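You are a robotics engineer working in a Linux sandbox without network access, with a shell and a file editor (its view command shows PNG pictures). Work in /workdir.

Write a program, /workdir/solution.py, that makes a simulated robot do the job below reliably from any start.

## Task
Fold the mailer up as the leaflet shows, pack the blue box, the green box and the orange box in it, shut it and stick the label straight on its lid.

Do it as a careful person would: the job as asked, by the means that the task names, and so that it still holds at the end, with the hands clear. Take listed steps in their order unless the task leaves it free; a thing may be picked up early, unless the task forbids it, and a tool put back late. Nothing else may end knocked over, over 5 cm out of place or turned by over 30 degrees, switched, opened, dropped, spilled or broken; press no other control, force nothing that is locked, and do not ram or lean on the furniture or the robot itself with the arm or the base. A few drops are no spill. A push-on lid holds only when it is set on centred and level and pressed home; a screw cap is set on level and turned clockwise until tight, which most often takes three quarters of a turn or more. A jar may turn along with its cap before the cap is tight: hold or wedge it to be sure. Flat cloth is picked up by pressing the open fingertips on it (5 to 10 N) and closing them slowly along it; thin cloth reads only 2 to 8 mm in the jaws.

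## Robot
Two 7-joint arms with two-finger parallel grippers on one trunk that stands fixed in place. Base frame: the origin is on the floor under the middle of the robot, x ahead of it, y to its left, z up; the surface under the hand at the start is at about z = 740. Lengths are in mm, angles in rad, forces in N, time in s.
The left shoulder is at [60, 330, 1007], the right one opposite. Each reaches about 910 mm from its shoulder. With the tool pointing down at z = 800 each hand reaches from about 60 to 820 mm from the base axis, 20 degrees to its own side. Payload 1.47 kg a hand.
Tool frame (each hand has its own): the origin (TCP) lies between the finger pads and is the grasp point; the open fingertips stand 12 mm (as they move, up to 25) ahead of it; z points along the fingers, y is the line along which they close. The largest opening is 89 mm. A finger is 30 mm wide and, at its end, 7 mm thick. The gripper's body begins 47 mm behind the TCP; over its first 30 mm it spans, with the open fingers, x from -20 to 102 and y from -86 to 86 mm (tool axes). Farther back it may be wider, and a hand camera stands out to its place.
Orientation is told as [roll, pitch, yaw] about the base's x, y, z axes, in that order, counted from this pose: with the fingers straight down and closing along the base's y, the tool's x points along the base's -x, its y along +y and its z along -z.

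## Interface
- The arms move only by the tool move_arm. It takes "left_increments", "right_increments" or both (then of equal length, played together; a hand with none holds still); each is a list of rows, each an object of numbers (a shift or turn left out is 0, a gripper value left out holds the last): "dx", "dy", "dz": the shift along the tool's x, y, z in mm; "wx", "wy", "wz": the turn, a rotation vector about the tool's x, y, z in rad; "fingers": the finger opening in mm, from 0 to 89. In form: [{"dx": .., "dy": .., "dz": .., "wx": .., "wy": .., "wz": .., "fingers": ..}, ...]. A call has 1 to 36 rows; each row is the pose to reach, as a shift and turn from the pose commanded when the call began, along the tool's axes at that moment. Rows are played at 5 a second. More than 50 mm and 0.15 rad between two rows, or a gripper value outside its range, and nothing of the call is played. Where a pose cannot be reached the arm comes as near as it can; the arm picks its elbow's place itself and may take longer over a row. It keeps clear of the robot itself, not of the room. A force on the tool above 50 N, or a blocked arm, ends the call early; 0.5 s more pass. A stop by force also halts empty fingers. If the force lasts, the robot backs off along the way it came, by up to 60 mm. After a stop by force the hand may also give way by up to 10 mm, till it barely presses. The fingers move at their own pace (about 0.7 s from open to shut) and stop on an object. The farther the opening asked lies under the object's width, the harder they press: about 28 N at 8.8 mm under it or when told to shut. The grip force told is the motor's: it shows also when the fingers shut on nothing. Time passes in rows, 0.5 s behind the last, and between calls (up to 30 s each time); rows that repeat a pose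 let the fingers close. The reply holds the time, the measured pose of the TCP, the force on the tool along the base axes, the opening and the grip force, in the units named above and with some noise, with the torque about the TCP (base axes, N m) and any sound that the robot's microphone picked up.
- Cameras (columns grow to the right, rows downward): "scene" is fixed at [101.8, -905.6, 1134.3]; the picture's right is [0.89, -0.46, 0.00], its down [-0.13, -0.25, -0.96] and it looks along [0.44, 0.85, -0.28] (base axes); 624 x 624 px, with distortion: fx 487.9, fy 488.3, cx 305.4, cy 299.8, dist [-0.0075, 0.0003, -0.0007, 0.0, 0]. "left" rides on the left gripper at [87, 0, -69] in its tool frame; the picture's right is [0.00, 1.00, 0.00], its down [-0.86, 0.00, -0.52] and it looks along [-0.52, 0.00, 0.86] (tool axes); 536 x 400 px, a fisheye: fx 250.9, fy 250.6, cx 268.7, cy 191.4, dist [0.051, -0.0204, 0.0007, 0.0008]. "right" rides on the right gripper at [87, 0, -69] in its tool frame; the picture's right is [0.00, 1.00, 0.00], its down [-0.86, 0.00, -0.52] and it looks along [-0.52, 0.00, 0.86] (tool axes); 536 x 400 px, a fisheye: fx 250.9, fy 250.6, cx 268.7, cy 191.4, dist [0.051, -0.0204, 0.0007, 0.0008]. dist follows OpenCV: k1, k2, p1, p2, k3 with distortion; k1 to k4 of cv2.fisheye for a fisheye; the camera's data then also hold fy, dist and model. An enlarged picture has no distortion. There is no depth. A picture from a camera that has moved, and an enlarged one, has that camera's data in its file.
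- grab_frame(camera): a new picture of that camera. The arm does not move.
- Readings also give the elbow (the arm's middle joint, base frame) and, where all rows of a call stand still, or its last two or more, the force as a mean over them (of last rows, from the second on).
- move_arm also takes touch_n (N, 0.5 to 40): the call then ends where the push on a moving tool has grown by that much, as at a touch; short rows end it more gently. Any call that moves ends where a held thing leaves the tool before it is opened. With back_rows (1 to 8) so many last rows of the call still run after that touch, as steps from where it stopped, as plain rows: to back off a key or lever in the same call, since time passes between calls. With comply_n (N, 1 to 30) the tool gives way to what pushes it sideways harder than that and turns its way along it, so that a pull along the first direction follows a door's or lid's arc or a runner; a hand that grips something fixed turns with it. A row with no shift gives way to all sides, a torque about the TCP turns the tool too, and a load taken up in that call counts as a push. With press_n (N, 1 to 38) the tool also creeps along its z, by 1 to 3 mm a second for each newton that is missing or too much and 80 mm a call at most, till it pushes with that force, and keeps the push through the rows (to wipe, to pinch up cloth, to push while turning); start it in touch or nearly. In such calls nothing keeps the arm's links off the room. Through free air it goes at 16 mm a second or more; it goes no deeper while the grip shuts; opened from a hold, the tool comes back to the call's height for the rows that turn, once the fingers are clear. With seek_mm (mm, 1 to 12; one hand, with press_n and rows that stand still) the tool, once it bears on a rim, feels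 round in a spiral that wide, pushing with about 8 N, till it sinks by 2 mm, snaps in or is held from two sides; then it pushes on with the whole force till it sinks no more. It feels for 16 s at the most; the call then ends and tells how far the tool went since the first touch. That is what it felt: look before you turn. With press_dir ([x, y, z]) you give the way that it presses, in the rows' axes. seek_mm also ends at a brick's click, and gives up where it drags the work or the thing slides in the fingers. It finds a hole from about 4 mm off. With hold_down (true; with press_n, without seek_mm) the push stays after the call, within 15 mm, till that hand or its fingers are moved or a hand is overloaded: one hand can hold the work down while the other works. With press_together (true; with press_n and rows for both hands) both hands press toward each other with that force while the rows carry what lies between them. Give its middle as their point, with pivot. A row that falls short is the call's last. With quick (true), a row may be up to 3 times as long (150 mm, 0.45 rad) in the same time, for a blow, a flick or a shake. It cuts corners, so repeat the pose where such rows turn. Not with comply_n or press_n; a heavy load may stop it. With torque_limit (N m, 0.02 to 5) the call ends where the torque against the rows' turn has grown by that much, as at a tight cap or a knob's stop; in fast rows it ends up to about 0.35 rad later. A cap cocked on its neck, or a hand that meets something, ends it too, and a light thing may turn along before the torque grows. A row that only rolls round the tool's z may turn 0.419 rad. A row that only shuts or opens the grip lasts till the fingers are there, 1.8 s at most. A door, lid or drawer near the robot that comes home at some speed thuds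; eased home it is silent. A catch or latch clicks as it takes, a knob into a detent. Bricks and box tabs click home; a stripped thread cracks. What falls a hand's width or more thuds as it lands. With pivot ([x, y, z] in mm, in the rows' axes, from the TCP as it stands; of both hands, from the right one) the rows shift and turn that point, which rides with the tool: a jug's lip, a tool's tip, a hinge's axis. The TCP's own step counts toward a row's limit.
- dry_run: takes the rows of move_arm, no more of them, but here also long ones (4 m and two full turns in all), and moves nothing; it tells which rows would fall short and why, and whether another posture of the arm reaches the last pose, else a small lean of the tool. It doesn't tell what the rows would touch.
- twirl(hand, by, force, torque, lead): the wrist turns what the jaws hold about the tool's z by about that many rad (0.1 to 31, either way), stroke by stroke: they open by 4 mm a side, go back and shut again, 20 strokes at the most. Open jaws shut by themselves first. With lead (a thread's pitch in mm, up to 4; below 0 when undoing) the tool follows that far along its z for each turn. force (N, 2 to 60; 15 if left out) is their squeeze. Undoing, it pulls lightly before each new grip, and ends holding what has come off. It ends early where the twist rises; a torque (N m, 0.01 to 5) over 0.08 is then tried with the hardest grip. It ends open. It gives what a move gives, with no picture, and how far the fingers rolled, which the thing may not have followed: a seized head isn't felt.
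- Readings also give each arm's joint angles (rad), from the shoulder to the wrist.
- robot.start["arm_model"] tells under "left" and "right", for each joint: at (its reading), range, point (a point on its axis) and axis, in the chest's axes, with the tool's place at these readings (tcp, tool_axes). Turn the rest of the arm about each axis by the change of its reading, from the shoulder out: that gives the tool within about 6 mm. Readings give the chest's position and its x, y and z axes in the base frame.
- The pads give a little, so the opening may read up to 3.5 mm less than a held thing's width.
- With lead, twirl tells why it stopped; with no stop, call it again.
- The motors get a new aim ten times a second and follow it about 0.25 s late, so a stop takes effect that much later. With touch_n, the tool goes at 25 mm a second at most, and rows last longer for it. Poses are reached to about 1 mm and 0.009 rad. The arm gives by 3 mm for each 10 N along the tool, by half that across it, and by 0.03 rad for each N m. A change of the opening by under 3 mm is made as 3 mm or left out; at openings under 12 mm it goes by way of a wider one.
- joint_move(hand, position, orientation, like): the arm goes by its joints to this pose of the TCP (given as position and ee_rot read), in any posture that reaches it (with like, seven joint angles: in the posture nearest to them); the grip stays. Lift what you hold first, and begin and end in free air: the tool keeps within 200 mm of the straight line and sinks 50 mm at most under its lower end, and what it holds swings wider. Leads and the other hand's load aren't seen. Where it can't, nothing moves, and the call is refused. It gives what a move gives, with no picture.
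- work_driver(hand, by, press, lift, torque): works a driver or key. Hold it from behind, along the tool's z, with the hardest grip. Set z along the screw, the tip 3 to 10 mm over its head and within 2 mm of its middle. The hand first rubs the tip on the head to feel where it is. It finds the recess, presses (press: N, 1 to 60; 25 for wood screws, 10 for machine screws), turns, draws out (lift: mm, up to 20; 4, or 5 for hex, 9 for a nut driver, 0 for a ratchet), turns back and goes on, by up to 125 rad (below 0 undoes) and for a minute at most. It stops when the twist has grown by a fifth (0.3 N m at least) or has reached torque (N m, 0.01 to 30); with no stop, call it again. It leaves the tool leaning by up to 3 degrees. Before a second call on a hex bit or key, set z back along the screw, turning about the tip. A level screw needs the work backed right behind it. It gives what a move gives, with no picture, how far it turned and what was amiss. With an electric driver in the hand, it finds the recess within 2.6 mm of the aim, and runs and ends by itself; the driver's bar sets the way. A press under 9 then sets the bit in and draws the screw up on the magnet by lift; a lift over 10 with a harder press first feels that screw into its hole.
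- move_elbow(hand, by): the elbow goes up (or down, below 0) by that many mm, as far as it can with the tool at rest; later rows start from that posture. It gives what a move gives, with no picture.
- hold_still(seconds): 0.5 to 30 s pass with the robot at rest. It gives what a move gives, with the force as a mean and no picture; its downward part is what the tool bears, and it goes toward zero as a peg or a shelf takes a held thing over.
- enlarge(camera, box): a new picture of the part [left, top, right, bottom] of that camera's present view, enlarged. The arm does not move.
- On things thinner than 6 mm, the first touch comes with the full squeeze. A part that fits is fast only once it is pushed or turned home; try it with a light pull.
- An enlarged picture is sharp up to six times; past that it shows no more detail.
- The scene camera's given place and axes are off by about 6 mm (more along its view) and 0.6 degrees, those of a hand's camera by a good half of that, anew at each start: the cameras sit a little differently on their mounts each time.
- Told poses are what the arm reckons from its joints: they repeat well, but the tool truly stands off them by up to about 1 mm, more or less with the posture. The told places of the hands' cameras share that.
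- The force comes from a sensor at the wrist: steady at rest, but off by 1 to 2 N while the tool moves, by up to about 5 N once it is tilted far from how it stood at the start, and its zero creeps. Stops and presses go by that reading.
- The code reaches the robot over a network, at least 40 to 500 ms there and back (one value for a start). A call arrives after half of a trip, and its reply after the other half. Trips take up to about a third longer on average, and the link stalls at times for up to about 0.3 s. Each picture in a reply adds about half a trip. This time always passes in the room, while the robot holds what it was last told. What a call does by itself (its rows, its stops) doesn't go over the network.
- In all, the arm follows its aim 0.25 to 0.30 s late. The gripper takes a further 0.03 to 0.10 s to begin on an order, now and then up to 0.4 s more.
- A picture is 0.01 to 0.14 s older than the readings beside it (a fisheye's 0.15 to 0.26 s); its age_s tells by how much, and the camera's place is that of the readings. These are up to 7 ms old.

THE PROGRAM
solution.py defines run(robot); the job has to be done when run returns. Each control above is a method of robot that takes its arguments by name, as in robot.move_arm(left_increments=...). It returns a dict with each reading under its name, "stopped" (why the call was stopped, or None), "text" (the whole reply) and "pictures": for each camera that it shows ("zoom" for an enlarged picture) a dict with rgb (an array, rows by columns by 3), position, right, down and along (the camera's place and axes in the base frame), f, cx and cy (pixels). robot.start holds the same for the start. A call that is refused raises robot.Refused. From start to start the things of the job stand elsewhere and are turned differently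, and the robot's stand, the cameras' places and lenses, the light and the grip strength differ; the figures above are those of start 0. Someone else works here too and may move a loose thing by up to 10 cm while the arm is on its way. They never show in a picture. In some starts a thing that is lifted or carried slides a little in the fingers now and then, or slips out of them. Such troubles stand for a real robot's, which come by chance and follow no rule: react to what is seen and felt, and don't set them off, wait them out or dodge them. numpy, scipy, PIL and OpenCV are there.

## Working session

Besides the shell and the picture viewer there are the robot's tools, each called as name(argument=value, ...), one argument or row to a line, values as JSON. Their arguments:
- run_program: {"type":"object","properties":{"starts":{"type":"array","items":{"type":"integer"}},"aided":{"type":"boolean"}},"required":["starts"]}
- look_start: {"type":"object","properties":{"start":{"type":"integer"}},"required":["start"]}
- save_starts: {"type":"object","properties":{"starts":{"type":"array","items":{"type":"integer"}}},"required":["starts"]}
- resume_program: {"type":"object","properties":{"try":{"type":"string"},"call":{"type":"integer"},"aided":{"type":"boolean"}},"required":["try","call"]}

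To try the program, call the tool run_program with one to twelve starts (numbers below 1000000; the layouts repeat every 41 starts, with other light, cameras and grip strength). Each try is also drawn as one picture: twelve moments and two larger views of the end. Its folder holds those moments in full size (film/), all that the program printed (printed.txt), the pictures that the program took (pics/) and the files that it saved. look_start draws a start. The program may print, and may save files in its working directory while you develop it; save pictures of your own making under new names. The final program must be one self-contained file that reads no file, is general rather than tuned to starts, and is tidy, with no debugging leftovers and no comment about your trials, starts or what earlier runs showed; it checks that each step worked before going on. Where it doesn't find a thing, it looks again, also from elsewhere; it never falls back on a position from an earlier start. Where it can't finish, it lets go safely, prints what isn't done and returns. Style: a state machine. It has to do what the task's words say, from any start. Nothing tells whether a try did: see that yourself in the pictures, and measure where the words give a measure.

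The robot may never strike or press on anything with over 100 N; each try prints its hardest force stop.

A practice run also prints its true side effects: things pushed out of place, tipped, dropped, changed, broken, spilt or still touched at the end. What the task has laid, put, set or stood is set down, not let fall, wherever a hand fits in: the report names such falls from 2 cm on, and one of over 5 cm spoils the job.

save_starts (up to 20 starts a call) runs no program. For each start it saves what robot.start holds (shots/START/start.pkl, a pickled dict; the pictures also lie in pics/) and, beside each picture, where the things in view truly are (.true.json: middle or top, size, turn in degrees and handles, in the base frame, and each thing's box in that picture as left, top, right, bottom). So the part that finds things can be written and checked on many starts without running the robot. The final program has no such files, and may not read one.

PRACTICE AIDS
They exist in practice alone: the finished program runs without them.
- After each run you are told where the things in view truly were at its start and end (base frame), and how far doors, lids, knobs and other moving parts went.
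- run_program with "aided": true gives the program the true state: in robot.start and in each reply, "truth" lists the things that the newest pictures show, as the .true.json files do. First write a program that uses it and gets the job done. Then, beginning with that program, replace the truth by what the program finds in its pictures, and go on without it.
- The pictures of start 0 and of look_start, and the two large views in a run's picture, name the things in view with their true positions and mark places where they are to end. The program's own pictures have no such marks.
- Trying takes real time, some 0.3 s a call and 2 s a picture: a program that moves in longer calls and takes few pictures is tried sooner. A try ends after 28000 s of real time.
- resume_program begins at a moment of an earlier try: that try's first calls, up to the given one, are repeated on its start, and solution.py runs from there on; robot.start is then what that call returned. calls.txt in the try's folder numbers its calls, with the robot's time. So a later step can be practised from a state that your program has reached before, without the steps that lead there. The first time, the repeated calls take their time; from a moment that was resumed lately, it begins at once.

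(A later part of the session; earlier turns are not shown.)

```bash
cd /workdir && cat dev/src/a_core.py
```

```text
"""Fold a one-piece mailer, pack three boxes in it, shut it and label it.

Lengths are in mm and angles in degrees (joint angles in rad). The table frame is the base
frame lowered onto the table top. The mailer frame has its origin under the middle of the
mailer's base, x to the right and y toward the lid; `side` is +1 for right and -1 for left.
"""
import copy
import itertools
import re
from collections import Counter
from contextlib import suppress
from typing import NamedTuple

import cv2
import numpy as np
from scipy.optimize import least_squares
from scipy.spatial.transform import Rotation

TABLE_Z = 740.0
TRAVEL_Z = 320.0
HAND = {1: 'right', -1: 'left'}
SIDE = {'right': 1, 'left': -1}
OTHER = {'right': 'left', 'left': 'right'}


class Trouble(Exception):
    """A step did not work out."""


class OutOfReach(Trouble):
    """An arm fell well short of a pose."""


# ---------------------------------------------------------------- geometry

def vec(*v):
    return np.array(v, float)


def sin(a):
    return np.sin(np.radians(a))


def cos(a):
    return np.cos(np.radians(a))


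def wrap(a):
    return (a + 180) % 360 - 180


def turn(axis, angle):
    return Rotation.from_rotvec(np.radians(angle) * np.asarray(axis, float)).as_matrix()


X, Y, Z = np.eye(3)
DOWN = np.diag([-1.0, 1, -1])


class Pose(NamedTuple):
    """Place and axes of a tool, and its finger opening."""
    p: np.ndarray
    R: np.ndarray
    gap: float

    def shift(self, *d):
        return self._replace(p=self.p + d)

    def up(self, d):
        return self.shift(0, 0, d)

    def above(self, z=TRAVEL_Z):
        return self.up(max(0, z - self.p[2]))

    def back(self, d):
        return self.shift(*-d * self.R[:, 2])

    def jaws(self, gap):
        return self._replace(gap=gap)

    def about(self, centre, R):
        return Pose(centre + R @ (self.p - centre), R @ self.R, self.gap)

    def on(self, side):
        """The pose itself for the right side, its mirror image for the left."""
        flip = np.diag([side, 1.0, 1])
        return Pose(flip @ self.p, flip @ self.R @ np.diag([1.0, side, 1]), self.gap)


class Frame(NamedTuple):
    """A frame that lies on the table."""
    x: float
    y: float
    yaw: float

    @property
    def R(self):
        return turn(Z, self.yaw)

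    @property
    def origin(self):
        return vec(self.x, self.y, 0)

    def points(self, points):
        return np.asarray(points, float) @ self.R.T + self.origin

    def local(self, points):
        return (points - self.origin) @ self.R

    def out(self, pose):
        return Pose(self.points(pose.p), self.R @ pose.R, pose.gap)

    def into(self, pose):
        return Pose(self.local(pose.p), self.R.T @ pose.R, pose.gap)

    def near(self, other, distance, angle):
        return np.hypot(self.x - other.x, self.y - other.y) < distance and abs(wrap(self.yaw - other.yaw)) < angle


TABLE = Frame(0, 0, 0)


def between(a, b, step, angle):
    """How many rows of at most that step and angle (rad) lead from pose a to pose b."""
    swing = Rotation.from_matrix(b.R @ a.R.T).magnitude()
    return max(1, int(np.ceil(max(np.linalg.norm(b.p - a.p) / step, swing / angle) - 1e-6)))


def blend(a, b, count):
    swing = Rotation.from_matrix(b.R @ a.R.T).as_rotvec()
    shares = np.arange(1, count + 1) / count
    return [Pose(a.p + (b.p - a.p) * k, Rotation.from_rotvec(swing * k).as_matrix() @ a.R, b.gap) for k in shares]


# ---------------------------------------------------------------- the gripper

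def reach(gap):
    """How far the fingertips stand ahead of the TCP."""
    return np.sqrt(55 ** 2 - (gap / 2 - 9.03) ** 2) - 30


def aim(camera, lean_x=0.0, lean_y=0.0):
    """Tool axes: fingers down, camera toward -x turned by `camera`, the hand's top leaning toward +x and +y."""
    return turn(X, -lean_y) @ turn(Y, lean_x) @ turn(Z, camera) @ DOWN


def leaning(bearing, lean, camera):
    """Tool axes with the hand's top leaning toward a bearing."""
    return turn((-sin(bearing), cos(bearing), 0), lean) @ turn(Z, camera) @ DOWN


def tips(point, R, gap=0.0, pad=None):
    """Pose with the middle between the fingertips at a point, or the tip of the pad that lies toward `pad`."""
    across = 0 if pad is None else np.sign(R[:, 1] @ pad) * gap / 2
    return Pose(point - R @ vec(0, across, reach(gap)), R, gap)


FINGERS = np.array([(sx * x, sy * y, -z) for sx in (1, -1) for sy in (1, -1) for x, y, z in
                    [(12, 6, 0)] + [(16, 6, z) for z in range(4, 46)] + [(8.5, 11.5, z) for z in range(5, 46)]])


def in_the_way(points, pose):
    """Whether any of the points lies in the room that the hand takes up at a pose."""
    x, y, z = ((points - pose.p) @ pose.R).T
    behind = reach(pose.gap) - z
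    width = pose.gap / 2 + np.interp(behind, (0, 30, 50), (11, 16, 40))
    low, high = np.where(z < -75, -50, -22), np.where(z < -42, 115, 20)
    return ((behind > 0) & (abs(y) < width) & (x > low) & (x < high)).any()


def poke(point, normal, R):
    """Pose in which the shut fingers' ends touch the plane through a point; the normal looks at the hand."""
    ends = FINGERS[FINGERS[:, 2] >= -5] @ R.T
    return tips(point - normal * (ends @ normal).min(), R)


def stroke(edge, along, normal, depth, R):
    """Pose in which the shut fingers touch a flap's face, `depth` in from its free edge."""
    body = FINGERS @ R.T
    return tips(edge - along * depth + normal * (1.5 - (body[body @ along <= depth] @ normal).min()), R)


# ---------------------------------------------------------------- the arms

SHOULDER = vec(60, -330, 1007 - TABLE_Z)
JOINTS = np.array([(0, 0, 0), (0, 0, 0), (0, 0, 293), (52.5, 0, 293),
                   (-25, 0, 635.5), (-25, 0, 635.5), (-101, 0, 732.5)])
TCP, TOOL_AXES = vec(-101, 0, 882.4), np.diag([-1.0, -1, 1])
LOWEST, HIGHEST = vec(-3.05, -2.02, -3.05, -0.05, -3.05, -1.65, -3.05), vec(3.05, 2.05, 3.05, 3.15, 3.05, 3.1, 3.05)
MIRROR = np.diag([1.0, -1, 1])
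RADII = vec(*[60] * 3, *[55] * 9, *[48] * 3, 45, 45, 30)
SEEDS = np.array([(*upper, 2, *wrist, roll)
                  for upper in ((-1.1, 1, 1.3), (-0.4, 0.6, 1), (0.5, 0.3, 0), (1.3, 0.6, -0.8))
                  for wrist in ((0, 0.8), (1.6, 0.9), (-1.6, 0.9), (1.6, -0.9), (-1.6, -0.9), (0, -0.6))
                  for roll in (-2, 0, 2)])


def chain(Q):
    """Tool place and axes, joint axes and joint points of the right arm, for each row of joint angles."""
    R, t = np.tile(np.eye(3), (len(Q), 1, 1)), SHOULDER
    axes, points = np.empty((2, len(Q), 7, 3))
    for i, joint in enumerate(JOINTS):
        k, u, v = (1, 2, 0) if i % 2 else (2, 0, 1)
        axes[:, i], points[:, i] = R[:, :, k], R @ joint + t
        c, s = np.cos(Q[:, i, None]), np.sin(Q[:, i, None])
        R[:, :, u], R[:, :, v] = R[:, :, u] * c + R[:, :, v] * s, R[:, :, v] * c - R[:, :, u] * s
        t = points[:, i] - R @ joint
    return R @ TCP + t, R @ TOOL_AXES, axes, points


def solve(Q, pose, rounds):
    """Bring each posture to the pose by the least joint motion; also tells by how much each falls short."""
    for i in range(rounds + 1):
        p, R, axes, points = chain(Q)
        error = np.c_[(pose.p - p) / 300, Rotation.from_matrix(pose.R @ R.transpose(0, 2, 1)).as_rotvec()]
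        if i == rounds:
            return Q, 300 * np.linalg.norm(error, axis=1)
        J = np.concatenate([np.cross(axes, p[:, None] - points) / 300, axes], 2)
        step = (J @ np.linalg.solve(J.transpose(0, 2, 1) @ J + 1e-3 * np.eye(6), error[..., None]))[..., 0]
        Q = np.clip(Q + step * np.minimum(1, 0.4 / (abs(step).max(1, keepdims=True) + 1e-9)), LOWEST, HIGHEST)


def balls(Q):
    """Centres of the balls (RADII) that stand for an arm, from its foot to its camera."""
    p, R, axes, points = chain(Q)
    shoulder, elbow, wrist = points[:, 0], points[:, 3], points[:, 4]
    bend, flange = wrist - 200 * axes[:, 4], points[:, 6] - 97 * axes[:, 6]
    links = ((shoulder - 267 * Z, shoulder, (0.3, 0.65, 1)), (shoulder, elbow, (0.3, 0.55, 0.8, 1)),
             (elbow, bend, (0.5, 1)), (bend, wrist, (0.33, 0.66, 1)), (flange, p, (0, 0.2, 0.4, 0.6)))
    centres = [a + (b - a) * k for a, b, shares in links for k in shares]
    return np.stack(centres + [p - 75 * R[:, :, 2], p + R @ vec(92, 0, -80)], 1)


def strain(Q, short, other):
    """How badly each posture suits: out of reach, near joint limits, itself, the other arm or the table."""
    def room(a, ra, b, rb):
        return (np.linalg.norm(a[:, :, None] - b[:, None], axis=-1) - ra[:, None] - rb).min((1, 2))

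    def over(value, limit):
        return np.maximum(0, value - limit)

    arm = balls(Q)
    own = room(arm[:, 10:], RADII[10:], arm[:, :6], RADII[:6])
    mate = room(arm[:, 3:14], RADII[3:14], other[None], RADII)
    height = (arm[:, 4:12, 2] - RADII[4:12]).min(1)
    return (np.minimum(short, 60) + 12 * over(0.35, np.minimum(Q - LOWEST, HIGHEST - Q)).sum(1)
            + over(40, own) / 5 + over(50, mate) / 8 + over(150, height) / 30
            + over(abs(Q[:, 2]), 1) / 2 + over(abs(Q[:, 4]), 1.2) / 2
            + over(-0.4, Q[:, 1]) * 2 + over(0.75, Q[:, 3]) * 8 + over(0.3, Q[:, 5]) * 3)


def postures(hand, path, other, now=None):
    """Postures at the path's first pose and the strain of following it from each.

    `other` holds the other arm's joint angles. With `now`, the first posture is the one that rows lead to.
    """
    if hand == 'left':
        path = [Pose(MIRROR @ q.p, MIRROR @ q.R @ MIRROR, q.gap) for q in path]
    other = balls(np.array([other]))[0] @ MIRROR

    def follow(Q, poses):
        worst = np.zeros(len(Q))
        for a, b in zip([poses[0], *poses], poses):
            for pose in blend(a, b, between(a, b, 50, 0.2)):
                Q, short = solve(Q, pose, 4)
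                worst = np.maximum(worst, strain(Q, short, other))
        return Q, worst

    first, lead = solve(SEEDS, path[0], 30)[0], np.zeros(1)
    if now is not None:
        p, R, _, _ = chain(np.array([now]))
        led, lead = follow(np.array([now]), [Pose(p[0], R[0], 0), path[0]])
        first = np.vstack([led, first])
    cost = follow(first, path)[1]
    cost[0] = max(cost[0], lead[0])
    return first, cost


def overhead(hand, pose, z=TRAVEL_Z):
    """A pose of the table frame raised to a height, and drawn in where the arm would not reach that far."""
    pose = pose.above(z)
    out = pose.back(250).p - SHOULDER * (1, SIDE[hand], 1)
    length = np.hypot(*out[:2])
    excess = np.clip(length - np.sqrt(max(685 ** 2 - out[2] ** 2, 0)), 0, 120)
    return pose.shift(*-out[:2] * excess / length, 0)


REST = {hand: Pose(vec(340, -450 * side, TRAVEL_Z + 20), aim(0), 89) for hand, side in SIDE.items()}
RESTING = solve(SEEDS[-17:-16], REST['right'], 30)[0][0]
ROW_KEYS = ('dx', 'dy', 'dz', 'wx', 'wy', 'wz', 'fingers')


class Hands:
    """Moves the two hands through poses that are given in `frame`."""

    def __init__(self, robot):
        self.robot, self.reply, self.frame = robot, robot.start, TABLE
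        self.aim = {hand: self.read(hand) for hand in OTHER}
        self.trust = dict.fromkeys(OTHER, 2)
        self.clicks = 0

    def read(self, hand):
        """The measured pose in the table frame."""
        R = Rotation.from_euler('xyz', self.reply[hand + '_ee_rot']).as_matrix() @ DOWN
        return Pose(self.reply[hand + '_position'] - TABLE_Z * Z, R, self.gap(hand))

    def gap(self, hand):
        return self.reply[hand + '_finger_gap']

    def joints(self, hand):
        return self.reply[hand + '_joint angles']

    def force(self, hand):
        return self.frame.R.T @ self.reply[hand + '_contact_force']

    def at(self, hand):
        """The commanded pose."""
        return self.frame.into(self.aim[hand])

    def place(self, hand):
        """The measured pose."""
        return self.frame.into(self.read(hand))

    def adopt(self, hand, gap):
        """Take the measured pose for the commanded one."""
        self.aim[hand], self.trust[hand] = self.read(hand).jaws(gap), 0

    def track(self, hand):
        """Rows count from the commanded pose, which is never told: correct its estimate whenever the hand is free."""
        old, now = self.aim[hand], self.read(hand)
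        if np.linalg.norm(self.force(hand)) < 3:
            shift, swing = now.p - old.p, Rotation.from_matrix(now.R @ old.R.T).as_rotvec()
            lost = np.linalg.norm(shift) > 4 or np.linalg.norm(swing) > 0.05
            if lost or now.p[2] > 100:
                self.trust[hand] = 1 if lost else min(self.trust[hand] + 1, 8)
                k = 1 / self.trust[hand]
                self.aim[hand] = Pose(old.p + k * shift, Rotation.from_rotvec(k * swing).as_matrix() @ old.R, old.gap)

    def increments(self, rows):
        """Each hand's poses of the table frame as rows of a call."""
        def row(start, pose):
            shift, swing = start.R.T @ (pose.p - start.p), Rotation.from_matrix(start.R.T @ pose.R).as_rotvec()
            return dict(zip(ROW_KEYS, map(float, (*shift, *swing, np.clip(pose.gap, 0, 89)))))

        return {hand + '_increments': [row(self.aim[hand], pose) for pose in poses] for hand, poses in rows.items()}

    def follows(self, hand, path):
        """Whether rows would lead a hand along a path from its present posture."""
        rows = self.increments({hand: [self.frame.out(pose) for pose in path[::len(path) // 36 + 1]]})
        with suppress(self.robot.Refused):
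            return 'every row is in reach' in self.robot.dry_run(**rows)['text']
        return False

    def send(self, rows, **options):
        """One call of move_arm; tells how many rows were played, or 0 when a touch ended it."""
        try:
            self.reply = self.robot.move_arm(**self.increments(rows), **options)
        except self.robot.Refused as refusal:
            raise Trouble(f'a move was refused: {refusal}') from refusal
        text, stop = self.reply['text'], self.reply['stopped'] or ''
        short = re.search(r'out of reach.*?row (\d+).*?short by ([\d.]+) mm and ([\d.]+) rad', text)
        self.clicks += 'click' in text
        for hand in OTHER:
            if stop or (short and hand in rows):
                self.adopt(hand, rows.get(hand, [self.aim[hand]])[-1].gap)
            elif hand in rows:
                self.aim[hand] = rows[hand][-1]
                self.track(hand)
        if 'left the tool' in stop:
            return int(stop.split('row ')[1].split()[0])
        if 'as was asked' in stop:
            return 0
        if stop:
            raise Trouble('the arm was stopped: ' + stop)
        if short and (float(short[2]) > 15 or float(short[3]) > 0.1):
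            raise OutOfReach('the arm cannot reach')
        return int(short[1]) if short else max(map(len, rows.values()))

    def play(self, paths, step=40, angle=0.13, **options):
        """Lead hands through their poses together; tells whether a touch ended it."""
        def rows_between(start, goal, step=step, angle=angle):
            count = max(between(start[hand], goal[hand], step, angle) for hand in goal)
            return [dict(zip(goal, poses)) for poses in zip(*(blend(start[hand], goal[hand], count) for hand in goal))]

        kept, rows = dict(self.aim), []
        for poses in zip(*paths.values()):
            rows += rows_between(rows[-1] if rows else kept, dict(zip(paths, map(self.frame.out, poses))))
        while rows:
            played = self.send({hand: [row[hand] for row in rows[:36]] for hand in rows[0]}, **options)
            if not played:
                return True
            if self.reply['stopped']:
                rows = [{**kept, **row} for row in rows[played - 1:]]
                rows[:1] = rows_between(self.aim, rows[0])
            else:
                rows = rows[played:] and rows_between(self.aim, rows[played], 49, 0.145) + rows[played + 1:]
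        return False

    def go(self, hand, *poses, **options):
        return self.play({hand: poses}, **options)

    def grip(self, hand, gap):
        """Set the fingers and tell their opening. Letting go also relaxes the arm where it stands."""
        letting_go = gap > self.gap(hand) > self.aim[hand].gap
        self.go(hand, *[self.at(hand).jaws(gap)] * 3)
        if letting_go:
            self.adopt(hand, gap)
        return self.gap(hand)

    def effort(self, hand, path, other=RESTING):
        """The least strain with which a hand can follow a path, and the posture for it."""
        path = [self.frame.out(q) for q in path]
        Q, cost = postures(hand, [overhead(hand, path[0]), *path], other)
        return cost.min(), Q[cost.argmin()]

    def over(self, hand, pose, z=TRAVEL_Z):
        return self.frame.into(overhead(hand, self.frame.out(pose), z))

    def jump(self, hand, pose, choices):
        """Go by the joints to a pose of the table frame, in the first of some postures to which there is a way."""
        for like in choices:
            with suppress(self.robot.Refused):
                self.reply = self.robot.joint_move(
                    hand=hand, position=(pose.p + TABLE_Z * Z).tolist(), like=like.tolist(),
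                    orientation=Rotation.from_matrix(pose.R @ DOWN).as_euler('xyz').tolist())
                self.adopt(hand, self.aim[hand].gap)
                return True
        return False

    def detour(self, hand, pose, choices):
        """Jump to a pose from the resting place, trying several postures there."""
        for like in (RESTING, choices[0], RESTING):
            if not self.jump(hand, REST[hand], [like]):
                with suppress(OutOfReach):
                    self.go(hand, self.frame.into(REST[hand]).jaws(self.aim[hand].gap))
            if self.jump(hand, pose, choices):
                return

    def rise(self, hand):
        """Straight up to the height for travel."""
        if self.aim[hand].p[2] < TRAVEL_Z - 5:
            with suppress(OutOfReach):
                self.go(hand, *[self.over(hand, self.at(hand), z) for z in (130, TRAVEL_Z)], step=48)

    def fly(self, hand, pose, *later, afresh=False):
        """Go over the top to a pose, in a posture that suits the poses to come."""
        self.rise(hand)
        path = [self.over(hand, pose), pose, *later]
        top = self.frame.out(path[0])
        Q, cost = postures(hand, [self.frame.out(q) for q in path], self.joints(OTHER[hand]), self.joints(hand))
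        if afresh or cost[0] > cost.min() + 0.7 or between(self.aim[hand], top, np.inf, 2.8) > 1:
            choices = Q[1 + np.argsort(cost[1:])[:6]]
            if not self.jump(hand, top, choices) and (afresh or not self.follows(hand, path)):
                self.detour(hand, top, choices)
        try:
            self.go(hand, *[self.over(hand, pose, z) for z in (TRAVEL_Z, 130)], pose, step=48)
        except OutOfReach:
            if afresh:
                raise
            self.fly(hand, pose, *later, afresh=True)

    def feel(self, hand, pose, depth=4):
        """Come down on a surface; tells by how much it lies above the pose."""
        self.go(hand, pose.up(30), pose.up(5))
        self.go(hand, pose.up(-depth), step=1.5, touch_n=1.5)
        return self.place(hand).p[2] - pose.p[2]

    def press(self, hand, pose, push):
        """From a pose that about touches, bear on the work with about that force vector."""
        self.go(hand, pose.up(6), pose.up(6), step=8)
        idle, shift = self.force(hand), push / 3.5
        for _ in range(6):
            self.go(hand, pose.shift(*shift), step=4)
            missing = push + self.force(hand) - idle
            if np.linalg.norm(missing) < 3.5:
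                return
            shift += missing / 3
        if abs(missing[2]) > 8:
            raise Trouble('nothing bears the hand')
```

```bash
cd /workdir && cat dev/src/b_sight.py
```

```text
# ---------------------------------------------------------------- the mailer's blank

def rectangle(x0, x1, y0, y1):
    return [(x0, y0), (x1, y0), (x1, y1), (x0, y1)]


def make_panels():
    """name: (parent, point on the hinge, hinge axis, outline in the flat blank)."""
    ear = np.array([(90, 54.3), (133.5, 54.3), (137.5, 58.3), (137.5, 103.5), (112.5, 118), (90, 119.3)])
    wing = np.array([(82, 125), (91, 126), (100, 129), (113, 136), (126, 148), (143, 167), (143, 193), (82, 214)])
    inner = np.array([(171, -48.7), (239.5, -45.8), (239.5, 45.8), (171, 48.7)])
    tuck = [(-78, 222.1), (78, 222.1), (78, 270), (73, 281), (62, 286), (-62, 286), (-73, 281), (-78, 270)]
    panels = {'base': (None, (0, 0), X, rectangle(-93.2, 93.2, -51.5, 51.5)),
              'front': ('base', (0, -51.5), -X, rectangle(-90, 90, -122.2, -51.5)),
              'back': ('base', (0, 51.5), X, rectangle(-90, 90, 51.5, 122.4)),
              'lid': ('back', (0, 122.4), X, rectangle(-82, 82, 122.4, 222.1)),
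              'tuck': ('lid', (0, 222.1), X, tuck)}
    for side, hand in HAND.items():
        for name, parent, hinge, outline in (
                ('front ear', 'front', 90, ear * (1, -1)),
                ('back ear', 'back', 90, ear),
                ('wing', 'lid', 82, wing),
                ('outer', 'base', 93.2, rectangle(93.2, 164.3, -52.8, 52.8)),
                ('top', hand + ' outer', 164.3, rectangle(164.3, 171, -48.7, 48.7)),
                ('inner', hand + ' top', 171, inner)):
            panels[f'{hand} {name}'] = (parent, (side * hinge, 0), -side * Y, np.array(outline) * (side, 1))
    return panels


def sample_outline(outline, spacing=5):
    """Points along a convex outline, the outward normals there, and which of them are clear of the corners."""
    outline = np.c_[outline, np.full(len(outline), 1.5)]
    points, normals, clear = [], [], []
    for a, b in zip(outline, np.roll(outline, -1, 0)):
        length = np.linalg.norm(b - a)
        normal = np.cross(b - a, Z) / length
        for k in np.linspace(0, 1, int(length / spacing) + 1, endpoint=False):
            points.append(a + (b - a) * k)
            normals.append(normal * np.sign(normal @ (a - outline.mean(0))))
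            clear.append(min(k, 1 - k) * length > 3)
    return np.array(points), np.array(normals), np.array(clear)


PANELS = make_panels()
EDGES = {name: sample_outline(panel[3]) for name, panel in PANELS.items()}


def placements(angles):
    """Each panel's turn and shift from its place in the flat blank."""
    placed = {None: (np.eye(3), np.zeros(3))}
    for name, (parent, point, axis, _) in PANELS.items():
        R, t = placed[parent]
        if angles.get(name):
            hinge, bend = vec(*point, 1.5), turn(axis, angles[name])
            R, t = R @ bend, t + R @ (hinge - bend @ hinge)
        placed[name] = R, t
    return placed


def outlines(angles):
    """Points round each panel of the mailer, with its hinges at these angles."""
    placed = placements(angles)
    return {name: points @ placed[name][0].T + placed[name][1] for name, (points, _, _) in EDGES.items()}


# ---------------------------------------------------------------- pictures

CAMERA_PLACE = vec(87, 0, -69)
CAMERA_AXES = np.array([(0, 1, 0), (-0.855, 0, -0.518), (-0.518, 0, 0.855)])
MOUNT_SPREAD = vec(4, 4, 4, 0.006, 0.006, 0.006)


def lookup(image, pixels):
    """An image's values at pixels; 0 outside it."""
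    flat = pixels.reshape(-1, pixels.shape[-2], 2).astype(np.float32)
    return cv2.remap(image.astype(np.float32), flat, None, cv2.INTER_LINEAR).reshape(pixels.shape[:-1])


class View:
    """A hand camera's picture, white-balanced on the gripper's own body and sorted by colour."""

    def __init__(self, picture, hand, gap, mount):
        self.hand, self.mount = hand, mount
        self.place = picture['position'] - TABLE_Z * Z
        self.axes = np.array([picture[key] for key in ('right', 'down', 'along')])
        self.focal, self.centre = vec(picture['f'], picture['fy']), vec(picture['cx'], picture['cy'])
        self.dist = picture['dist']
        rgb = cv2.GaussianBlur(picture['rgb'].astype(np.float32), (0, 0), 0.7) + 2
        body = rgb[-25:, 140:-140].reshape(-1, 3)
        log = np.log(rgb / np.median(body / body[:, 1:2], 0))
        self.grey = np.exp(log.mean(2))
        self.red, self.blue = log[..., 0] - log[..., 1], log[..., 2] - log[..., 1]
        self.valid = self.open_field(gap)
        self.table = self.coloured((-0.36, -0.035), (-0.1, 0.22))
        self.level = np.median(self.grey[self.table]) if self.table.any() else 100
        self.table &= (self.grey > 0.45 * self.level) & (self.grey < 1.7 * self.level)
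        self.card = self.coloured((-0.03, 0.42), (-0.6, -0.15))

    def coloured(self, red, blue):
        return self.valid & (self.red > red[0]) & (self.red < red[1]) & (self.blue > blue[0]) & (self.blue < blue[1])

    def open_field(self, gap):
        """The part of the picture that neither the lens's rim nor the gripper hides."""
        mask = np.zeros(self.grey.shape, np.uint8)
        cv2.circle(mask, tuple(self.centre.astype(int).tolist()), 285, 1, -1)
        tip = reach(gap)
        parts = [[(x, side * y, z) for x in (-17, 17) for y, z in (
            (gap / 2 - 1, tip + 1), (gap / 2 + 13, tip + 1), (gap / 2 + 14, tip - 30), (gap / 2 - 1, tip - 50),
            (gap / 2 + 36, tip - 50), (gap / 2 + 36, -70), (12, -70))] for side in (1, -1)]
        parts.append([(x, y, z) for x in (-22, 22) for y in np.linspace(-50, 50, 7) for z in (-45, -90)])
        for part in parts:
            pixels = self.lens((np.array(part) - CAMERA_PLACE) @ CAMERA_AXES.T)
            cv2.fillConvexPoly(mask, cv2.convexHull(pixels.astype(np.int32)), 0)
        return mask > 0

    def lens(self, rays):
        radius = np.hypot(rays[..., 0], rays[..., 1]) + 1e-9
        angle = np.minimum(np.arctan2(radius, rays[..., 2]), 1.7)
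        bent = angle * np.polyval([*self.dist[::-1], 1], angle ** 2)
        return rays[..., :2] * (bent / radius)[..., None] * self.focal + self.centre

    def project(self, points, mount=None):
        """Pixels of points in the table frame; `mount` corrects the camera's told place and axes."""
        mount = self.mount if mount is None else mount
        rays = (points - self.place) @ self.axes.T - mount[:3]
        return self.lens(rays - np.cross(mount[3:], rays))

    def moved(self, origin, R):
        """The same picture, with places told in another frame."""
        view = copy.copy(self)
        view.place, view.axes = (self.place - origin) @ R, self.axes @ R
        return view

    def flat(self, image, grid, z=0.0):
        """An image's values at a grid of places on a level plane."""
        return lookup(image, self.project(grid + z * Z))


class Map:
    """A square grid over the table."""

    def __init__(self, x0, x1, y0, y1, cell):
        self.corner, self.cell = vec(x0, y0), cell
        x, y = np.meshgrid(np.arange(x0, x1, cell), np.arange(y0, y1, cell))
        self.grid = np.stack([x, y, 0 * x], -1).astype(float)

    def cells(self, points):
        return (points[..., :2] - self.corner) / self.cell

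    def paint(self, polygons):
        image = np.zeros(self.grid.shape[:2], np.uint8)
        for polygon in polygons:
            cv2.fillPoly(image, [np.round(self.cells(polygon) * 16).astype(np.int32)], 1, shift=4)
        return image

    def match(self, evidence, stencil, yaws):
        """The best score of a stencil (a function of the yaw, centred) on the evidence, and the frame that has it."""
        best, evidence = (-np.inf, None), evidence.astype(np.float32)
        for yaw in yaws:
            kernel = stencil(yaw).astype(np.float32)
            score = cv2.filter2D(evidence, -1, kernel / abs(kernel).sum(), borderType=cv2.BORDER_CONSTANT)
            if score.max() > best[0]:
                best = score.max(), Frame(*self.grid.reshape(-1, 3)[score.argmax(), :2], yaw)
        return best


def crossings(profile, offsets, level):
    """Where each profile (a row) falls through its level, nearest to offset 0; nan where it does not."""
    high = profile - level
    falls = (high[:, :-1] > 0) & (high[:, 1:] <= 0)
    spots = offsets[:-1] + (offsets[1] - offsets[0]) * high[:, :-1] / np.where(falls, high[:, :-1] - high[:, 1:], 1)
    spots = np.where(falls, spots, np.inf)
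    found = spots[np.arange(len(spots)), abs(spots).argmin(1)]
    return np.where(np.isfinite(found), found, np.nan)


def unit(v):
    return v / (np.linalg.norm(v, axis=-1, keepdims=True) + 1e-9)


# ---------------------------------------------------------------- finding the mailer

AROUND = Map(-400, 401, -400, 401, 5)


def shadow(area, eye, shapes):
    """The cells of a map that shapes hide from an eye."""
    return area.paint([eye + (p - eye) * eye[2] / np.maximum(eye[2] - p[:, 2:], 80) for p in shapes])


def spot_mailer(views, angles, guess=None, anyhow=False):
    """How well the mailer shows and its rough place, from its silhouette as the cameras throw it on the table."""
    area = Map(100, 950, -600, 600, 5)
    evidence = np.clip(sum(view.flat(2.0 * view.card - view.valid, area.grid) for view in views), -1, 1)
    shapes = list(outlines(angles).values())
    eye = views[0].place - (guess or Frame(*views[0].place[:2], 0)).origin

    def stencil(yaw):
        inside = shadow(AROUND, eye, [shape @ turn(Z, yaw).T for shape in shapes])
        ring = cv2.dilate(inside, np.ones((9, 9), np.uint8)) - inside
        return inside / inside.sum() - ring / ring.sum()

    yaws = np.arange(-180, 180, 4) if anyhow or not guess else guess.yaw + np.arange(-24, 25, 3)
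    return area.match(evidence, stencil, yaws)


def telltale(eye, angles, other):
    """Cells round the mailer that it hides from an eye only at these angles (+1), or only at the other ones (-1)."""
    a, b = (shadow(AROUND, eye, outlines(each).values()) for each in (angles, other))
    only_a, only_b = (cv2.erode(np.uint8(cells), np.ones((3, 3), np.uint8)) for cells in (a > b, b > a))
    return only_a - only_b.astype(float)


def agreement(view, frame, sign):
    """From -1 to 1, how well a picture bears out telltale cells."""
    card = view.flat(2.0 * view.card - view.valid, frame.points(AROUND.grid))
    return (card * sign).sum() / (abs(sign).sum() + 1)


def mailer_edges(view, frame, angles, span):
    """Points of the blank that show against the table, with where the picture has them and their normals there."""
    placed, found = placements(angles), []
    cover = np.zeros(view.card.shape, np.uint8)
    for shape in outlines(angles).values():
        cv2.fillPoly(cover, [np.round(view.project(frame.points(shape)) * 16).astype(np.int32)], 1, shift=4)
    offsets = np.arange(-span, span + 0.1, 0.5)
    for name, (points, normals, clear) in EDGES.items():
        R, t = placed[name]

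        def pixels(p):
            return view.project(frame.points(p @ R.T + t))

        points, normals = points[clear], normals[clear]
        middle = pixels(points)
        along = unit(pixels(points + np.cross(normals, Z)) - middle)
        out = np.c_[along[:, 1], -along[:, 0]]
        out *= np.sign(((pixels(points + normals) - middle) * out).sum(1))[:, None]
        points = points + 1.5 * Z * np.sign(((pixels(points + Z) - middle) * out).sum(1))[:, None]
        middle = pixels(points)
        spot = crossings(lookup(view.red - view.blue, middle[:, None] + offsets[:, None] * out[:, None]), offsets, 0.2)
        edge = middle + np.nan_to_num(spot)[:, None] * out
        good = (np.isfinite(spot) & (lookup(cover, middle + 3 * out) + lookup(cover, middle + 6 * out) == 0)
                & (lookup(view.card, edge - 3.5 * out) > 0.5) & (lookup(view.table, edge + 4 * out) > 0.3))
        if good.any():
            found.append((view, name, points[good], edge[good], out[good]))
    return found


def fit_mailer(views, frame, angles, free=(), calibrate=False):
    """Refine the mailer's place, the `free` hinge angles and, if asked, the cameras' mounts, on its edges.

    Gives the place, the angles and the number of edge points that agree.
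    """
    mounts = {view.hand: view.mount for view in views} if calibrate else {}
    expected = vec(*[angles.get(name, 0) for name in free])
    state = np.r_[frame, 0, expected, np.ravel(list(mounts.values()))]

    def unpack(state):
        return (Frame(*state[:3]), {**angles, **dict(zip(free, state[4:]))},
                dict(zip(mounts, state[4 + len(free):].reshape(-1, 6))))

    def misses(state, edges):
        frame, angles, trial = unpack(state)
        placed, errors = placements(angles), []
        for view in views:
            mine = [edge for edge in edges if edge[0] is view]
            if mine:
                points = np.vstack([p @ placed[name][0].T + placed[name][1] for _, name, p, _, _ in mine])
                seen, out = (np.vstack([edge[i] for edge in mine]) for i in (3, 4))
                pixels = view.project(frame.points(points), trial.get(view.hand))
                errors.append(((pixels - seen) * out).sum(1) + state[3])
        return np.concatenate(errors)

    def residuals(state, edges, scale):
        errors = misses(state, edges) / scale
        return np.r_[np.sign(errors) * np.sqrt(np.log1p(errors ** 2)), 3 * state[3],
                     (state[4:4 + len(free)] - expected) / 15,
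                     (state[4 + len(free):].reshape(-1, 6) / MOUNT_SPREAD).ravel()]

    for span, scale in ((14, 4), (8, 2), (5, 1), (3.5, 0.7)):
        edges = [edge for view in views for edge in mailer_edges(view, *unpack(state)[:2], span)]
        if sum(len(edge[2]) for edge in edges) < 20:
            return frame, angles, 0
        state = least_squares(residuals, state, args=(edges, scale), x_scale='jac', max_nfev=12).x
        for hand, mount in unpack(state)[2].items():
            mounts[hand][:] = mount
    return (*unpack(state)[:2], int((abs(misses(state, edges)) < 1.2).sum()))


def outlook(target, bearing, elevation, distance):
    return target + distance * vec(cos(bearing) * cos(elevation), sin(bearing) * cos(elevation), sin(elevation))


def looking(target, bearing, elevation, distance):
    """Pose whose camera looks at a target from a bearing, with the open fingers on the far side."""
    R = leaning(bearing, 58.8 - elevation, bearing - 180)
    return Pose(outlook(target, bearing, elevation, distance) - R @ CAMERA_PLACE, R, 89)


# ---------------------------------------------------------------- finding the boxes, the label and free room

BOXES = {'green': (vec(70, 40, 16), (-0.6, -0.8)),
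         'orange': (vec(60, 38, 16), (1.0, 0.0)),
         'blue': (vec(84, 42, 17), (-0.5, 0.87))}
TINT_ON_CARD = {'green': 0.3, 'orange': 0.38, 'blue': 0.15}
LABEL_Z = 60.0
BEARINGS = np.array([(cos(a), sin(a)) for a in range(0, 360, 15)])


def patches(image, area):
    """The places of each box-sized patch that stands out of an image at some level."""
    for level in (0.12, 0.19, 0.27, 0.36):
        mask = cv2.morphologyEx((image > level).astype(np.uint8), cv2.MORPH_OPEN, np.ones((2, 2), np.uint8))
        for bridge in (24, 16):
            joined = cv2.dilate(mask, np.ones((int(bridge / area.cell),) * 2, np.uint8))
            _, blobs, stats, _ = cv2.connectedComponentsWithStats(joined)
            for blob in np.flatnonzero((stats[:, 4] * area.cell ** 2 > 2500) & (stats[:, 4] * area.cell ** 2 < 12000)):
                points = area.grid[(blobs == blob) & (mask > 0)][:, :2] - area.cell / 2
                if len(points) * area.cell ** 2 > 500:
                    yield points


def tint(view, name):
    """How strongly each pixel has a box's colour."""
    red, blue = BOXES[name][1]
    return view.valid * (red * view.red + blue * view.blue)


def spot_box(view, name, area):
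    """How well a box shows (lower is better), its frame and its extents there: it may lie on a long side."""
    size, level, best = BOXES[name][0], 12, (np.inf, None, None)
    band = np.array([(x, y, size[2]) for x in range(-24, 25, 4) for y in (-4, 0, 4)])
    for points in patches(view.flat(tint(view, name), area.grid, level), area):
        support = (points @ BEARINGS.T).max(0) + area.cell / 2
        centre, sides, slant = cv2.minAreaRect(points.astype(np.float32))
        for extents in (size, size[[0, 2, 1]]):
            corners = np.array(list(itertools.product((-0.5, 0.5), (-0.5, 0.5), (0, 1)))) * extents

            def misses(state):
                rays = Frame(*state[:3]).points(corners) - view.place
                thrown = view.place + rays * (level - view.place[2]) / rays[:, 2:]
                return np.r_[(thrown[:, :2] @ BEARINGS.T).max(0) + state[3] - support, 2.5 * state[3]]

            fit = least_squares(misses, (*centre, slant + 90 * (sides[1] > sides[0]), 0), max_nfev=10)
            frame = Frame(*fit.x[:3])
            white = np.median(lookup(np.hypot(view.red, view.blue), view.project(frame.points(band)))) < 0.15
            error = np.sqrt(np.mean(fit.fun ** 2)) + (0 if white and extents is size else 1.5)
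            if error < best[0]:
                best = error, frame, extents
    return best


def boxes_inside(view, mailer):
    """The boxes that show in the tray."""
    floor = Map(-84, 85, -48, 49, 2)
    return [name for name, level in TINT_ON_CARD.items()
            if (view.flat(tint(view, name), mailer.points(floor.grid), 20) > level).sum() * floor.cell ** 2 > 400]


def spot_label(view, area, level=LABEL_Z, yaw=None):
    """The frame of the label (y from the barcode to the address) that lies at a level, at about a yaw; or None."""
    white = view.coloured((-0.09, 0.12), (-0.14, 0.1)) & (view.grey > 1.25 * view.level)
    stamp = Map(-60, 61, -60, 61, area.cell)

    def stencil(yaw):
        x, y, _ = np.moveaxis(stamp.grid @ turn(Z, yaw), -1, 0)
        paper, code = (abs(x) < 28) & (abs(y) < 38), (abs(x) < 18) & (abs(y + 20) < 7)
        margin = paper & ((abs(x) > 22) | (abs(y + 6) < 4) | (abs(y + 35) < 3) | (abs(y - 23) < 3))
        ring = ~paper & (abs(x) < 36) & (y > -46) & ((y < 38) | ((y < 44) & (abs(x) > 23)))
        return margin / margin.sum() - 0.8 * ring / ring.sum() - 0.2 * code / code.sum()

    yaws = np.arange(-180, 180, 6) if yaw is None else yaw + np.arange(-48, 49, 6)
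    score, frame = area.match(view.flat(white, area.grid, level), stencil, yaws)
    if score < 0.3:
        return None
    points, normals, clear = sample_outline(rectangle(-28, 28, -38, 38), 2.5)
    keep = clear & ((points[:, 1] < 37) | (abs(points[:, 0]) > 22))
    points, normals = points[keep] * (1, 1, 0) + level * Z, normals[keep]
    for span in (7, 4):
        offsets = np.arange(-span, span + 0.1, 0.25)
        profile = lookup(view.grey, view.project(frame.points(points[:, None] + offsets[:, None] * normals[:, None])))
        bright, dark = profile[:, :len(offsets) // 2 + 4].max(1), profile[:, -1]
        spot = crossings(profile, offsets, (bright + dark)[:, None] / 2)
        good = np.isfinite(spot) & (bright > 1.2 * dark)
        if good.sum() < 30:
            return None
        seen = frame.points(points[good] + spot[good, None] * normals[good])
        fit = least_squares(lambda v: ((Frame(*v[:3]).local(seen) - points[good]) * normals[good]).sum(1) - v[3],
                            (*frame, 0), loss='cauchy', f_scale=0.5)
        frame = Frame(*fit.x[:3])
    return frame if (abs(fit.fun) < 1).sum() >= 30 else None


def footprint(frame, x0, x1, y0, y1):
    return frame.points([(*corner, 0) for corner in rectangle(x0, x1, y0, y1)])


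def box_footprint(frame, extents, margin=0):
    x, y = extents[:2] / 2 + margin
    return footprint(frame, -x, x, -y, y)


def box_outline(frame, extents):
    return sample_outline(box_footprint(frame, extents)[:, :2])[0]


ROOM = Map(100, 1000, -700, 700, 5)


def distances(blocked):
    """For each cell of ROOM, how far the nearest blocked cell is."""
    return ROOM.cell * cv2.distanceTransform((blocked == 0).astype(np.uint8), cv2.DIST_L2, 5)


def obstacles(views, loose, label):
    """Cells of ROOM that hold something other than bare table and the `loose` footprints.

    Near the robot the pictures show what lies below the table's edge, so there only the trunk and the feeder count.
    """
    bare, seen = (sum(view.flat(getattr(view, kind), ROOM.grid) for view in views) for kind in ('table', 'valid'))
    known = cv2.dilate(ROOM.paint(loose), np.ones((5, 5), np.uint8))
    blocked = (bare <= 0.34 * seen) & (known == 0) & (ROOM.grid[..., 0] > 380)
    blocked = cv2.morphologyEx(blocked.astype(np.uint8), cv2.MORPH_OPEN, np.ones((2, 2), np.uint8))
    return blocked | ROOM.paint([footprint(label, -38, 38, -38, 115)]) | (ROOM.grid[..., 0] < 180)
```

```bash
cd /workdir && cat dev/src/c_plan.py
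```

```text
# ---------------------------------------------------------------- poses at the mailer, told for its right side

class Flap(NamedTuple):
    """A flap that lies flat: a point of its hinge, the bearing of its free edge, its length, the camera's turn."""
    hinge: tuple
    bearing: float
    length: float
    camera: float

    @property
    def out(self):
        return vec(cos(self.bearing), sin(self.bearing), 0)

    def along(self, angle):
        return self.out * cos(angle) + Z * sin(angle)

    def under(self, angle):
        return self.out * sin(angle) - Z * cos(angle)

    def hooked(self, angle, lean, bite):
        """An open finger's pad bears on the free edge."""
        return tips(vec(*self.hinge, 0) + self.along(angle) * (self.length - bite),
                    leaning(self.bearing, lean, self.camera), 70, self.out)

    def pushed(self, angle, lean):
        """The shut fingers bear on the underside."""
        R, low = leaning(self.bearing, lean, self.camera), self.lowest
        edge = vec(*self.hinge, 1.5) + self.along(angle) * self.length + 1.5 * self.under(angle)
        depth = np.interp(angle, (low, low + 30), (14, 21))
        if angle + lean < 90:
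            return tips(edge + depth * R[:, 2] + self.along(-lean) * np.interp(angle + lean, (45, 75), (8.5, 11.5)), R)
        return poke(edge - self.along(angle) * depth, self.under(angle), R)

    def entry(self, lean):
        """The shut fingers stand just outside the raised edge."""
        return self.pushed(self.lowest, lean).shift(*10 * self.out)

    @property
    def lowest(self):
        """The angle from which shut fingers get under the edge."""
        return np.degrees(np.arcsin(19 / self.length))

    @property
    def handle(self):
        """The fingers hold the flap upright."""
        return tips(vec(*self.hinge, self.length - 23.5), aim(self.camera))


class Fold(NamedTuple):
    """How a flat flap is folded: card springs back, so it is bent far past the angle at which it is to rest.

    The pad goes `bite` past the edge; the hand has one of the `leans`; the bend is kept for `dwell` seconds.
    The other hand bears on the point `held_at` with one of the `holds` (its bearing and its camera's turn).
    """
    flap: Flap
    bite: float
    leans: tuple
    bend: float
    dwell: float
    rest: float
    held_at: tuple
    holds: tuple


FOLDS = {
    'front': Fold(Flap((40, -51.5), -90, 71, 180), bite=10, leans=(20, 8), bend=144, dwell=8, rest=86,
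                  held_at=(-30, 30), holds=((135, 0), (90, 0), (180, 270))),
    'tuck': Fold(Flap((30, 222.1), 90, 64, 180), bite=10, leans=(8,), bend=120, dwell=0, rest=59,
                 held_at=(-40, 160), holds=((225, 0), (225, 90), (270, 180))),
    'back ear': Fold(Flap((90, 81), 0, 47.5, 90), bite=6, leans=(26,), bend=170, dwell=2, rest=90,
                     held_at=(-20, 20), holds=((180, 0), (180, 270))),
}
BACK_HINGE, LID_HINGE, TUCK_HINGE = vec(0, 51.5, 1.5), vec(0, 51.5, 72.4), vec(0, 51.5, 172.1)


def front_grip(angle):
    """On the front wall, which stands at an angle."""
    return tips(vec(40, -51.5 - 46 * cos(angle), 1.5 + 46 * sin(angle)), aim(180, 15, angle - 90))


def round_front_ear(angle, clear=1.5):
    """Upright shut fingers behind the ear of the standing front wall."""
    normal, R = vec(sin(angle), -cos(angle), 0), aim(90)
    point = vec(90 + 34 * cos(angle), -51.5 + 34 * sin(angle), 32)
    return tips(point + normal * (clear - (FINGERS @ R.T @ normal).min()), R)


def tuck_grip(back):
    """The upright tuck flap as a handle for the lid and the back wall, which stand at an angle."""
    return FOLDS['tuck'].flap.handle.shift(0, 170.6 * (cos(back) - 1), 170.6 * sin(back))


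def back_ear_grip(back):
    """The folded ear as a handle for the back wall, which stands at an angle."""
    return tips(vec(90, 29, 26), aim(90, 0, -26)).about(BACK_HINGE, turn(X, back - 90))


def under_strip(x, z):
    """Shut fingers at the free end of the side strip."""
    return tips(vec(x, 12, z), aim(90, 35))


def behind_strip(angle):
    """Shut fingers raise the straight side strip."""
    point = vec(93.2 + 134 * cos(angle), 12, 1.5 + 134 * sin(angle))
    offset = np.interp(angle, (10, 55), (16, 6)) * vec(sin(angle), 0, -cos(angle))
    return tips(point + offset, aim(90, 35, -26 * angle / 80))


def on_inner_wall(angle):
    """Shut fingers bend the inner wall over the top of the upright outer wall."""
    normal = vec(cos(angle), 0, sin(angle))
    point = vec(93.2 - 6.7 * sin(angle / 2) - 48 * sin(angle), 12, 72.6 + 6.7 * cos(angle / 2) + 48 * cos(angle))
    return poke(point + 1.5 * normal, normal, aim(90, np.interp(angle, (0, 90), (35, 0)), -26))


def over_side(x, z, outer=97):
    """One pad on the inner wall, the other outside the outer wall."""
    return tips(vec(x, 16, z), aim(90, 0, -26), outer - x, -X)


def side_grip(y, z, lean):
    """On the double wall, leaning away from the lid."""
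    return tips(vec(90, y, z), aim(90, 0, -lean))


def behind_tuck(angle):
    """Shut fingers bend the tuck flap of the upright lid."""
    along, normal = vec(0, -sin(angle), cos(angle)), vec(0, cos(angle), sin(angle))
    R = aim(90, 10, -np.interp(angle, (30, 150), (0, 42)))
    return stroke(TUCK_HINGE + 35 * X + 64 * along, along, normal, 16, R)


def behind_wing(angle, clear=0):
    """Shut fingers bend a wing of the upright lid."""
    along, normal = vec(cos(angle), -sin(angle), 0), vec(sin(angle), cos(angle), 0)
    return stroke(vec(82, 51.5, 125) + 61 * along + clear * normal, along, normal, 18, leaning(-30, 75, -30))


def on_rim(depth):
    """One fingertip bears on the top of the double wall, clear of the lid."""
    return tips(vec(90.5, 22, 74 - depth), aim(90, 55), 30, -X)


def lid_point(angle, distance):
    """A point of the lid's outer face; the upright lid has the angle 0."""
    return LID_HINGE + turn(X, angle) @ vec(0, 1.5, distance)


def behind_lid(point, lean, gap):
    """Open jaws with the tip of the rear pad at a point."""
    return tips(point, aim(180, 0, lean), gap, Y)


def astride_lid(angle):
    """One pad on the lid, the other on the tuck flap, which is bent in so far that it clears the front wall."""
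    rear = lid_point(angle, np.interp(angle, (0, 45), (78, 65)))
    span = rear - LID_HINGE - turn(X, angle) @ (99.7 * Z + turn(X, 114) @ vec(0, 1.5, 40))
    return behind_lid(rear, -np.degrees(np.arctan2(span[2], span[1])), np.linalg.norm(span))


def on_lid(angle):
    """One pad stays on the lid while the jaws open bit by bit, so that the other passes out over the front wall."""
    point, gap = lid_point(angle, 65), min(47 + 1.5 * (angle - 64), 71)
    return behind_lid(point, -max(12, np.degrees(np.arcsin((point[2] - 79) / gap))), gap)


def shutting():
    """The stages in which the left hand comes down astride the upright lid, leads it and follows it home."""
    down = [behind_lid(vec(0, 55, z), 8, max(36, 71 - z / 5)) for z in range(225, 159, -5)]
    stages = down, map(astride_lid, (*range(0, 51, 5), 53, 56, 59, 62)), map(on_lid, range(64, 93, 2))
    return [[pose.on(-1) for pose in stage] for stage in stages]


# ---------------------------------------------------------------- poses at a box and at the label, in their frames

SQUEEZE = 7
LABEL_SPOT, LID_Z = Frame(20, 0, 0), 72.0


def box_grip(extents):
    """Across the box's width, leaning toward the camera so that the hand clears the upright lid."""
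    return tips(vec(0, 0, extents[2] - 12), aim(0, -12), extents[1]).jaws(extents[1] - SQUEEZE)


def box_grips(frame, extents):
    return [frame._replace(yaw=frame.yaw + flip).out(box_grip(extents)) for flip in (0, 180)]


def opened(grip, play=16):
    return grip.jaws(min(grip.gap + SQUEEZE + play, 89))


def way_aside(grip, down):
    """A way for a box: the grip, poses in the air, the pose in which it comes down and that in which it is left."""
    return [grip, grip.up(30), down.up(30), down, down]


def way_in(grip, extents, mailer, middle, slot):
    """Over the tray's side, down near its middle, and along its floor to a slot at the back, leaning off the wall."""
    tilt = -18 * np.sign(slot)
    entry = Frame(middle, 2, 90).out(box_grip(extents))
    down = Frame(slot, 7, 90).out(box_grip(extents).about(0 * Z, turn(X, tilt)).up(extents[1] / 2 * abs(sin(tilt))))
    beside = entry.shift(300 * np.sign(mailer.local(grip.p)[0]), 0, 110)
    return [grip, grip.up(30), *map(mailer.out, (beside, entry.up(110), entry, down))]


def stays_clear(way, mailer, angles):
    """Whether the hand can take a box and set off with it without touching the raised parts of the mailer."""
    points = mailer.points(np.vstack(list(outlines(angles).values())))
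    poses = [way[0].up(40).jaws(89), opened(way[0]), *blend(way[1], way[2], 12)]
    return not any(in_the_way(points[points[:, 2] > 10], pose) for pose in poses)


def label_grip(camera, swing):
    """On the label's overhanging end, with the hand swung round in the label's plane."""
    R = turn(X, 90) @ turn(Y, swing) @ turn(Z, camera) @ DOWN
    return tips(vec(0, -27 - 8 * abs(sin(swing)), LABEL_Z), R)


def label_pick(grip):
    """Come in with the pads tilted, so that they bend the free end up, and peel the label off its feeder."""
    grip = grip.about(vec(0, -15, LABEL_Z), turn(X, -25))
    return [grip.shift(0, y, z) for y, z in ((-40, 40), (-30, -4), (0, -4), (0, 0), (-2, 16), (-6, 46), (-24, 100))]


def label_lay(grip, pitch):
    """Lower the held label till its far end bears on the lid, and draw the fingers off its near end."""
    down = grip.about(vec(0, 38, LABEL_Z), turn(X, -pitch)).up(LID_Z - LABEL_Z - 3)
    off = down.shift(0, -32 * cos(pitch), 32 * sin(pitch))
    return [LABEL_SPOT.out(pose) for pose in (down.up(60), down.up(10), down, off, off.shift(0, -60, 40))]


# ---------------------------------------------------------------- room to work

PIVOT = vec(0, 45, 0)
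BLANK = list(outlines({}).values())
BLANK_POINTS = np.vstack(BLANK)[::3]


def clearance(room, points):
    return lookup(room, ROOM.cells(np.atleast_2d(points)))


def work_place(room):
    """Where the blank is folded: lid away from the robot, within reach of both hands, with room beside the strips."""
    hands = sample_outline(rectangle(-350, 350, -95, 55), 15)[0]
    points = np.vstack([BLANK_POINTS, hands[hands[:, 0] > 0], hands * (0.8, 1, 1), (30, 330, 0)])
    places = [Frame(403, y, -90) for y in range(95, 250, 10)]
    return max(places, key=lambda place: min(clearance(room, place.points(points)).min(), 12) - place.y / 200)


def tray_places(room):
    """Where the tray may stand while it is packed; the first place is the best, and the mailer is shut there."""
    def space(place):
        return clearance(room, place.points((93, 0, 0)))[0]

    places = [Frame(460, y, -90) for y in range(30, 81, 10)]
    best = max(places, key=lambda place: min(space(place), 110) - place.y / 200)
    shifts = sorted(itertools.product((0, 30, 60), range(-100, 81, 20)), key=lambda shift: np.hypot(*shift))
    others = [Frame(best.x + x, best.y + y, -90) for x, y in shifts]
    return [best] + [place for place in others if space(place) > 20]


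def route(start, goal, room):
    """Frames that slide and turn the flat blank to a goal, well clear of everything fixed."""
    def frames(via, swing, shares):
        knots = np.c_[[ends[0], via, via, ends[1]], start.yaw + swing * vec(0, *shares, 1)]
        gone = np.r_[0, np.cumsum(np.linalg.norm(np.diff(knots, axis=0) * (1, 1, 4.5), axis=1) + 1e-3)]
        steps = np.linspace(0, gone[-1], int(gone[-1] / 30) + 2)
        pivots = [Frame(*pivot) for pivot in zip(*(np.interp(steps, gone, column) for column in knots.T))]
        return [Frame(*pivot.points(-PIVOT)[:2], pivot.yaw) for pivot in pivots]

    def cost(path):
        points = np.array([frame.points(BLANK_POINTS) for frame in path])
        near = np.maximum(0, 30 - clearance(room, points).min(1))
        return len(path) + (near ** 2).sum() / 40 + np.maximum(0, points[..., 1].max() - 340) / 10

    ends = [frame.points(PIVOT)[:2] for frame in (start, goal)]
    short = wrap(goal.yaw - start.yaw)
    vias = [np.mean(ends, 0), *itertools.product(range(440, 561, 60), range(-40, 201, 60))]
    swings = [short, short - 360 * np.sign(short)] if abs(short) > 100 else [short]
    return min((frames(via, swing, shares) for via in vias for swing in swings
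                for shares in ((0.5, 0.5), (0, 1), (0, 0), (1, 1), (0.2, 0.8))), key=cost)


def swept(path):
    """Distances from all that the blank and the fingers pass over on a route and at its end."""
    start, goal = path[0], path[-1]
    shapes = [frame.points(shape) for frame in path for shape in BLANK]
    shapes += [footprint(start, -75, 75, -165, 330),
               footprint(goal, -290, 290, -130, 125), footprint(goal, -140, 140, -165, 330)]
    return distances(np.max([ROOM.paint([shape]) for shape in shapes], 0))


def parking_place(used, room, others, more):
    """A frame at which a box is out of the way and easy to take up again, if possible with room left for `more`."""
    def spread(places, count):
        for place in places:
            if not count or spread(places[(abs(places - place) >= (110, 70)).any(1)], count - 1) is not None:
                return place
        return None

    x, y, _ = np.moveaxis(ROOM.grid, -1, 0)
    regions = cv2.connectedComponents(((room > 20) & (x > 385)).astype(np.uint8))[1]
    table = regions == np.bincount(regions[(used == 0) & (regions > 0)]).argmax()
    free = table & (used > 12) & (ROOM.paint([box_footprint(*box, 26) for box in others]) == 0)
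    fits = cv2.erode(free.astype(np.uint8), np.ones((9, 17), np.uint8)) & (np.hypot(x - 60, y - 330) < 680)
    places = ROOM.grid[::2, ::2][fits[::2, ::2] > 0][:, :2]
    places = places[np.argsort(np.linalg.norm(places - (600, 300), axis=1))]
    for count in range(more, -1, -1):
        place = spread(places, count)
        if place is not None:
            return Frame(*place, 0)
    raise Trouble('there is no room to put a box aside')
```

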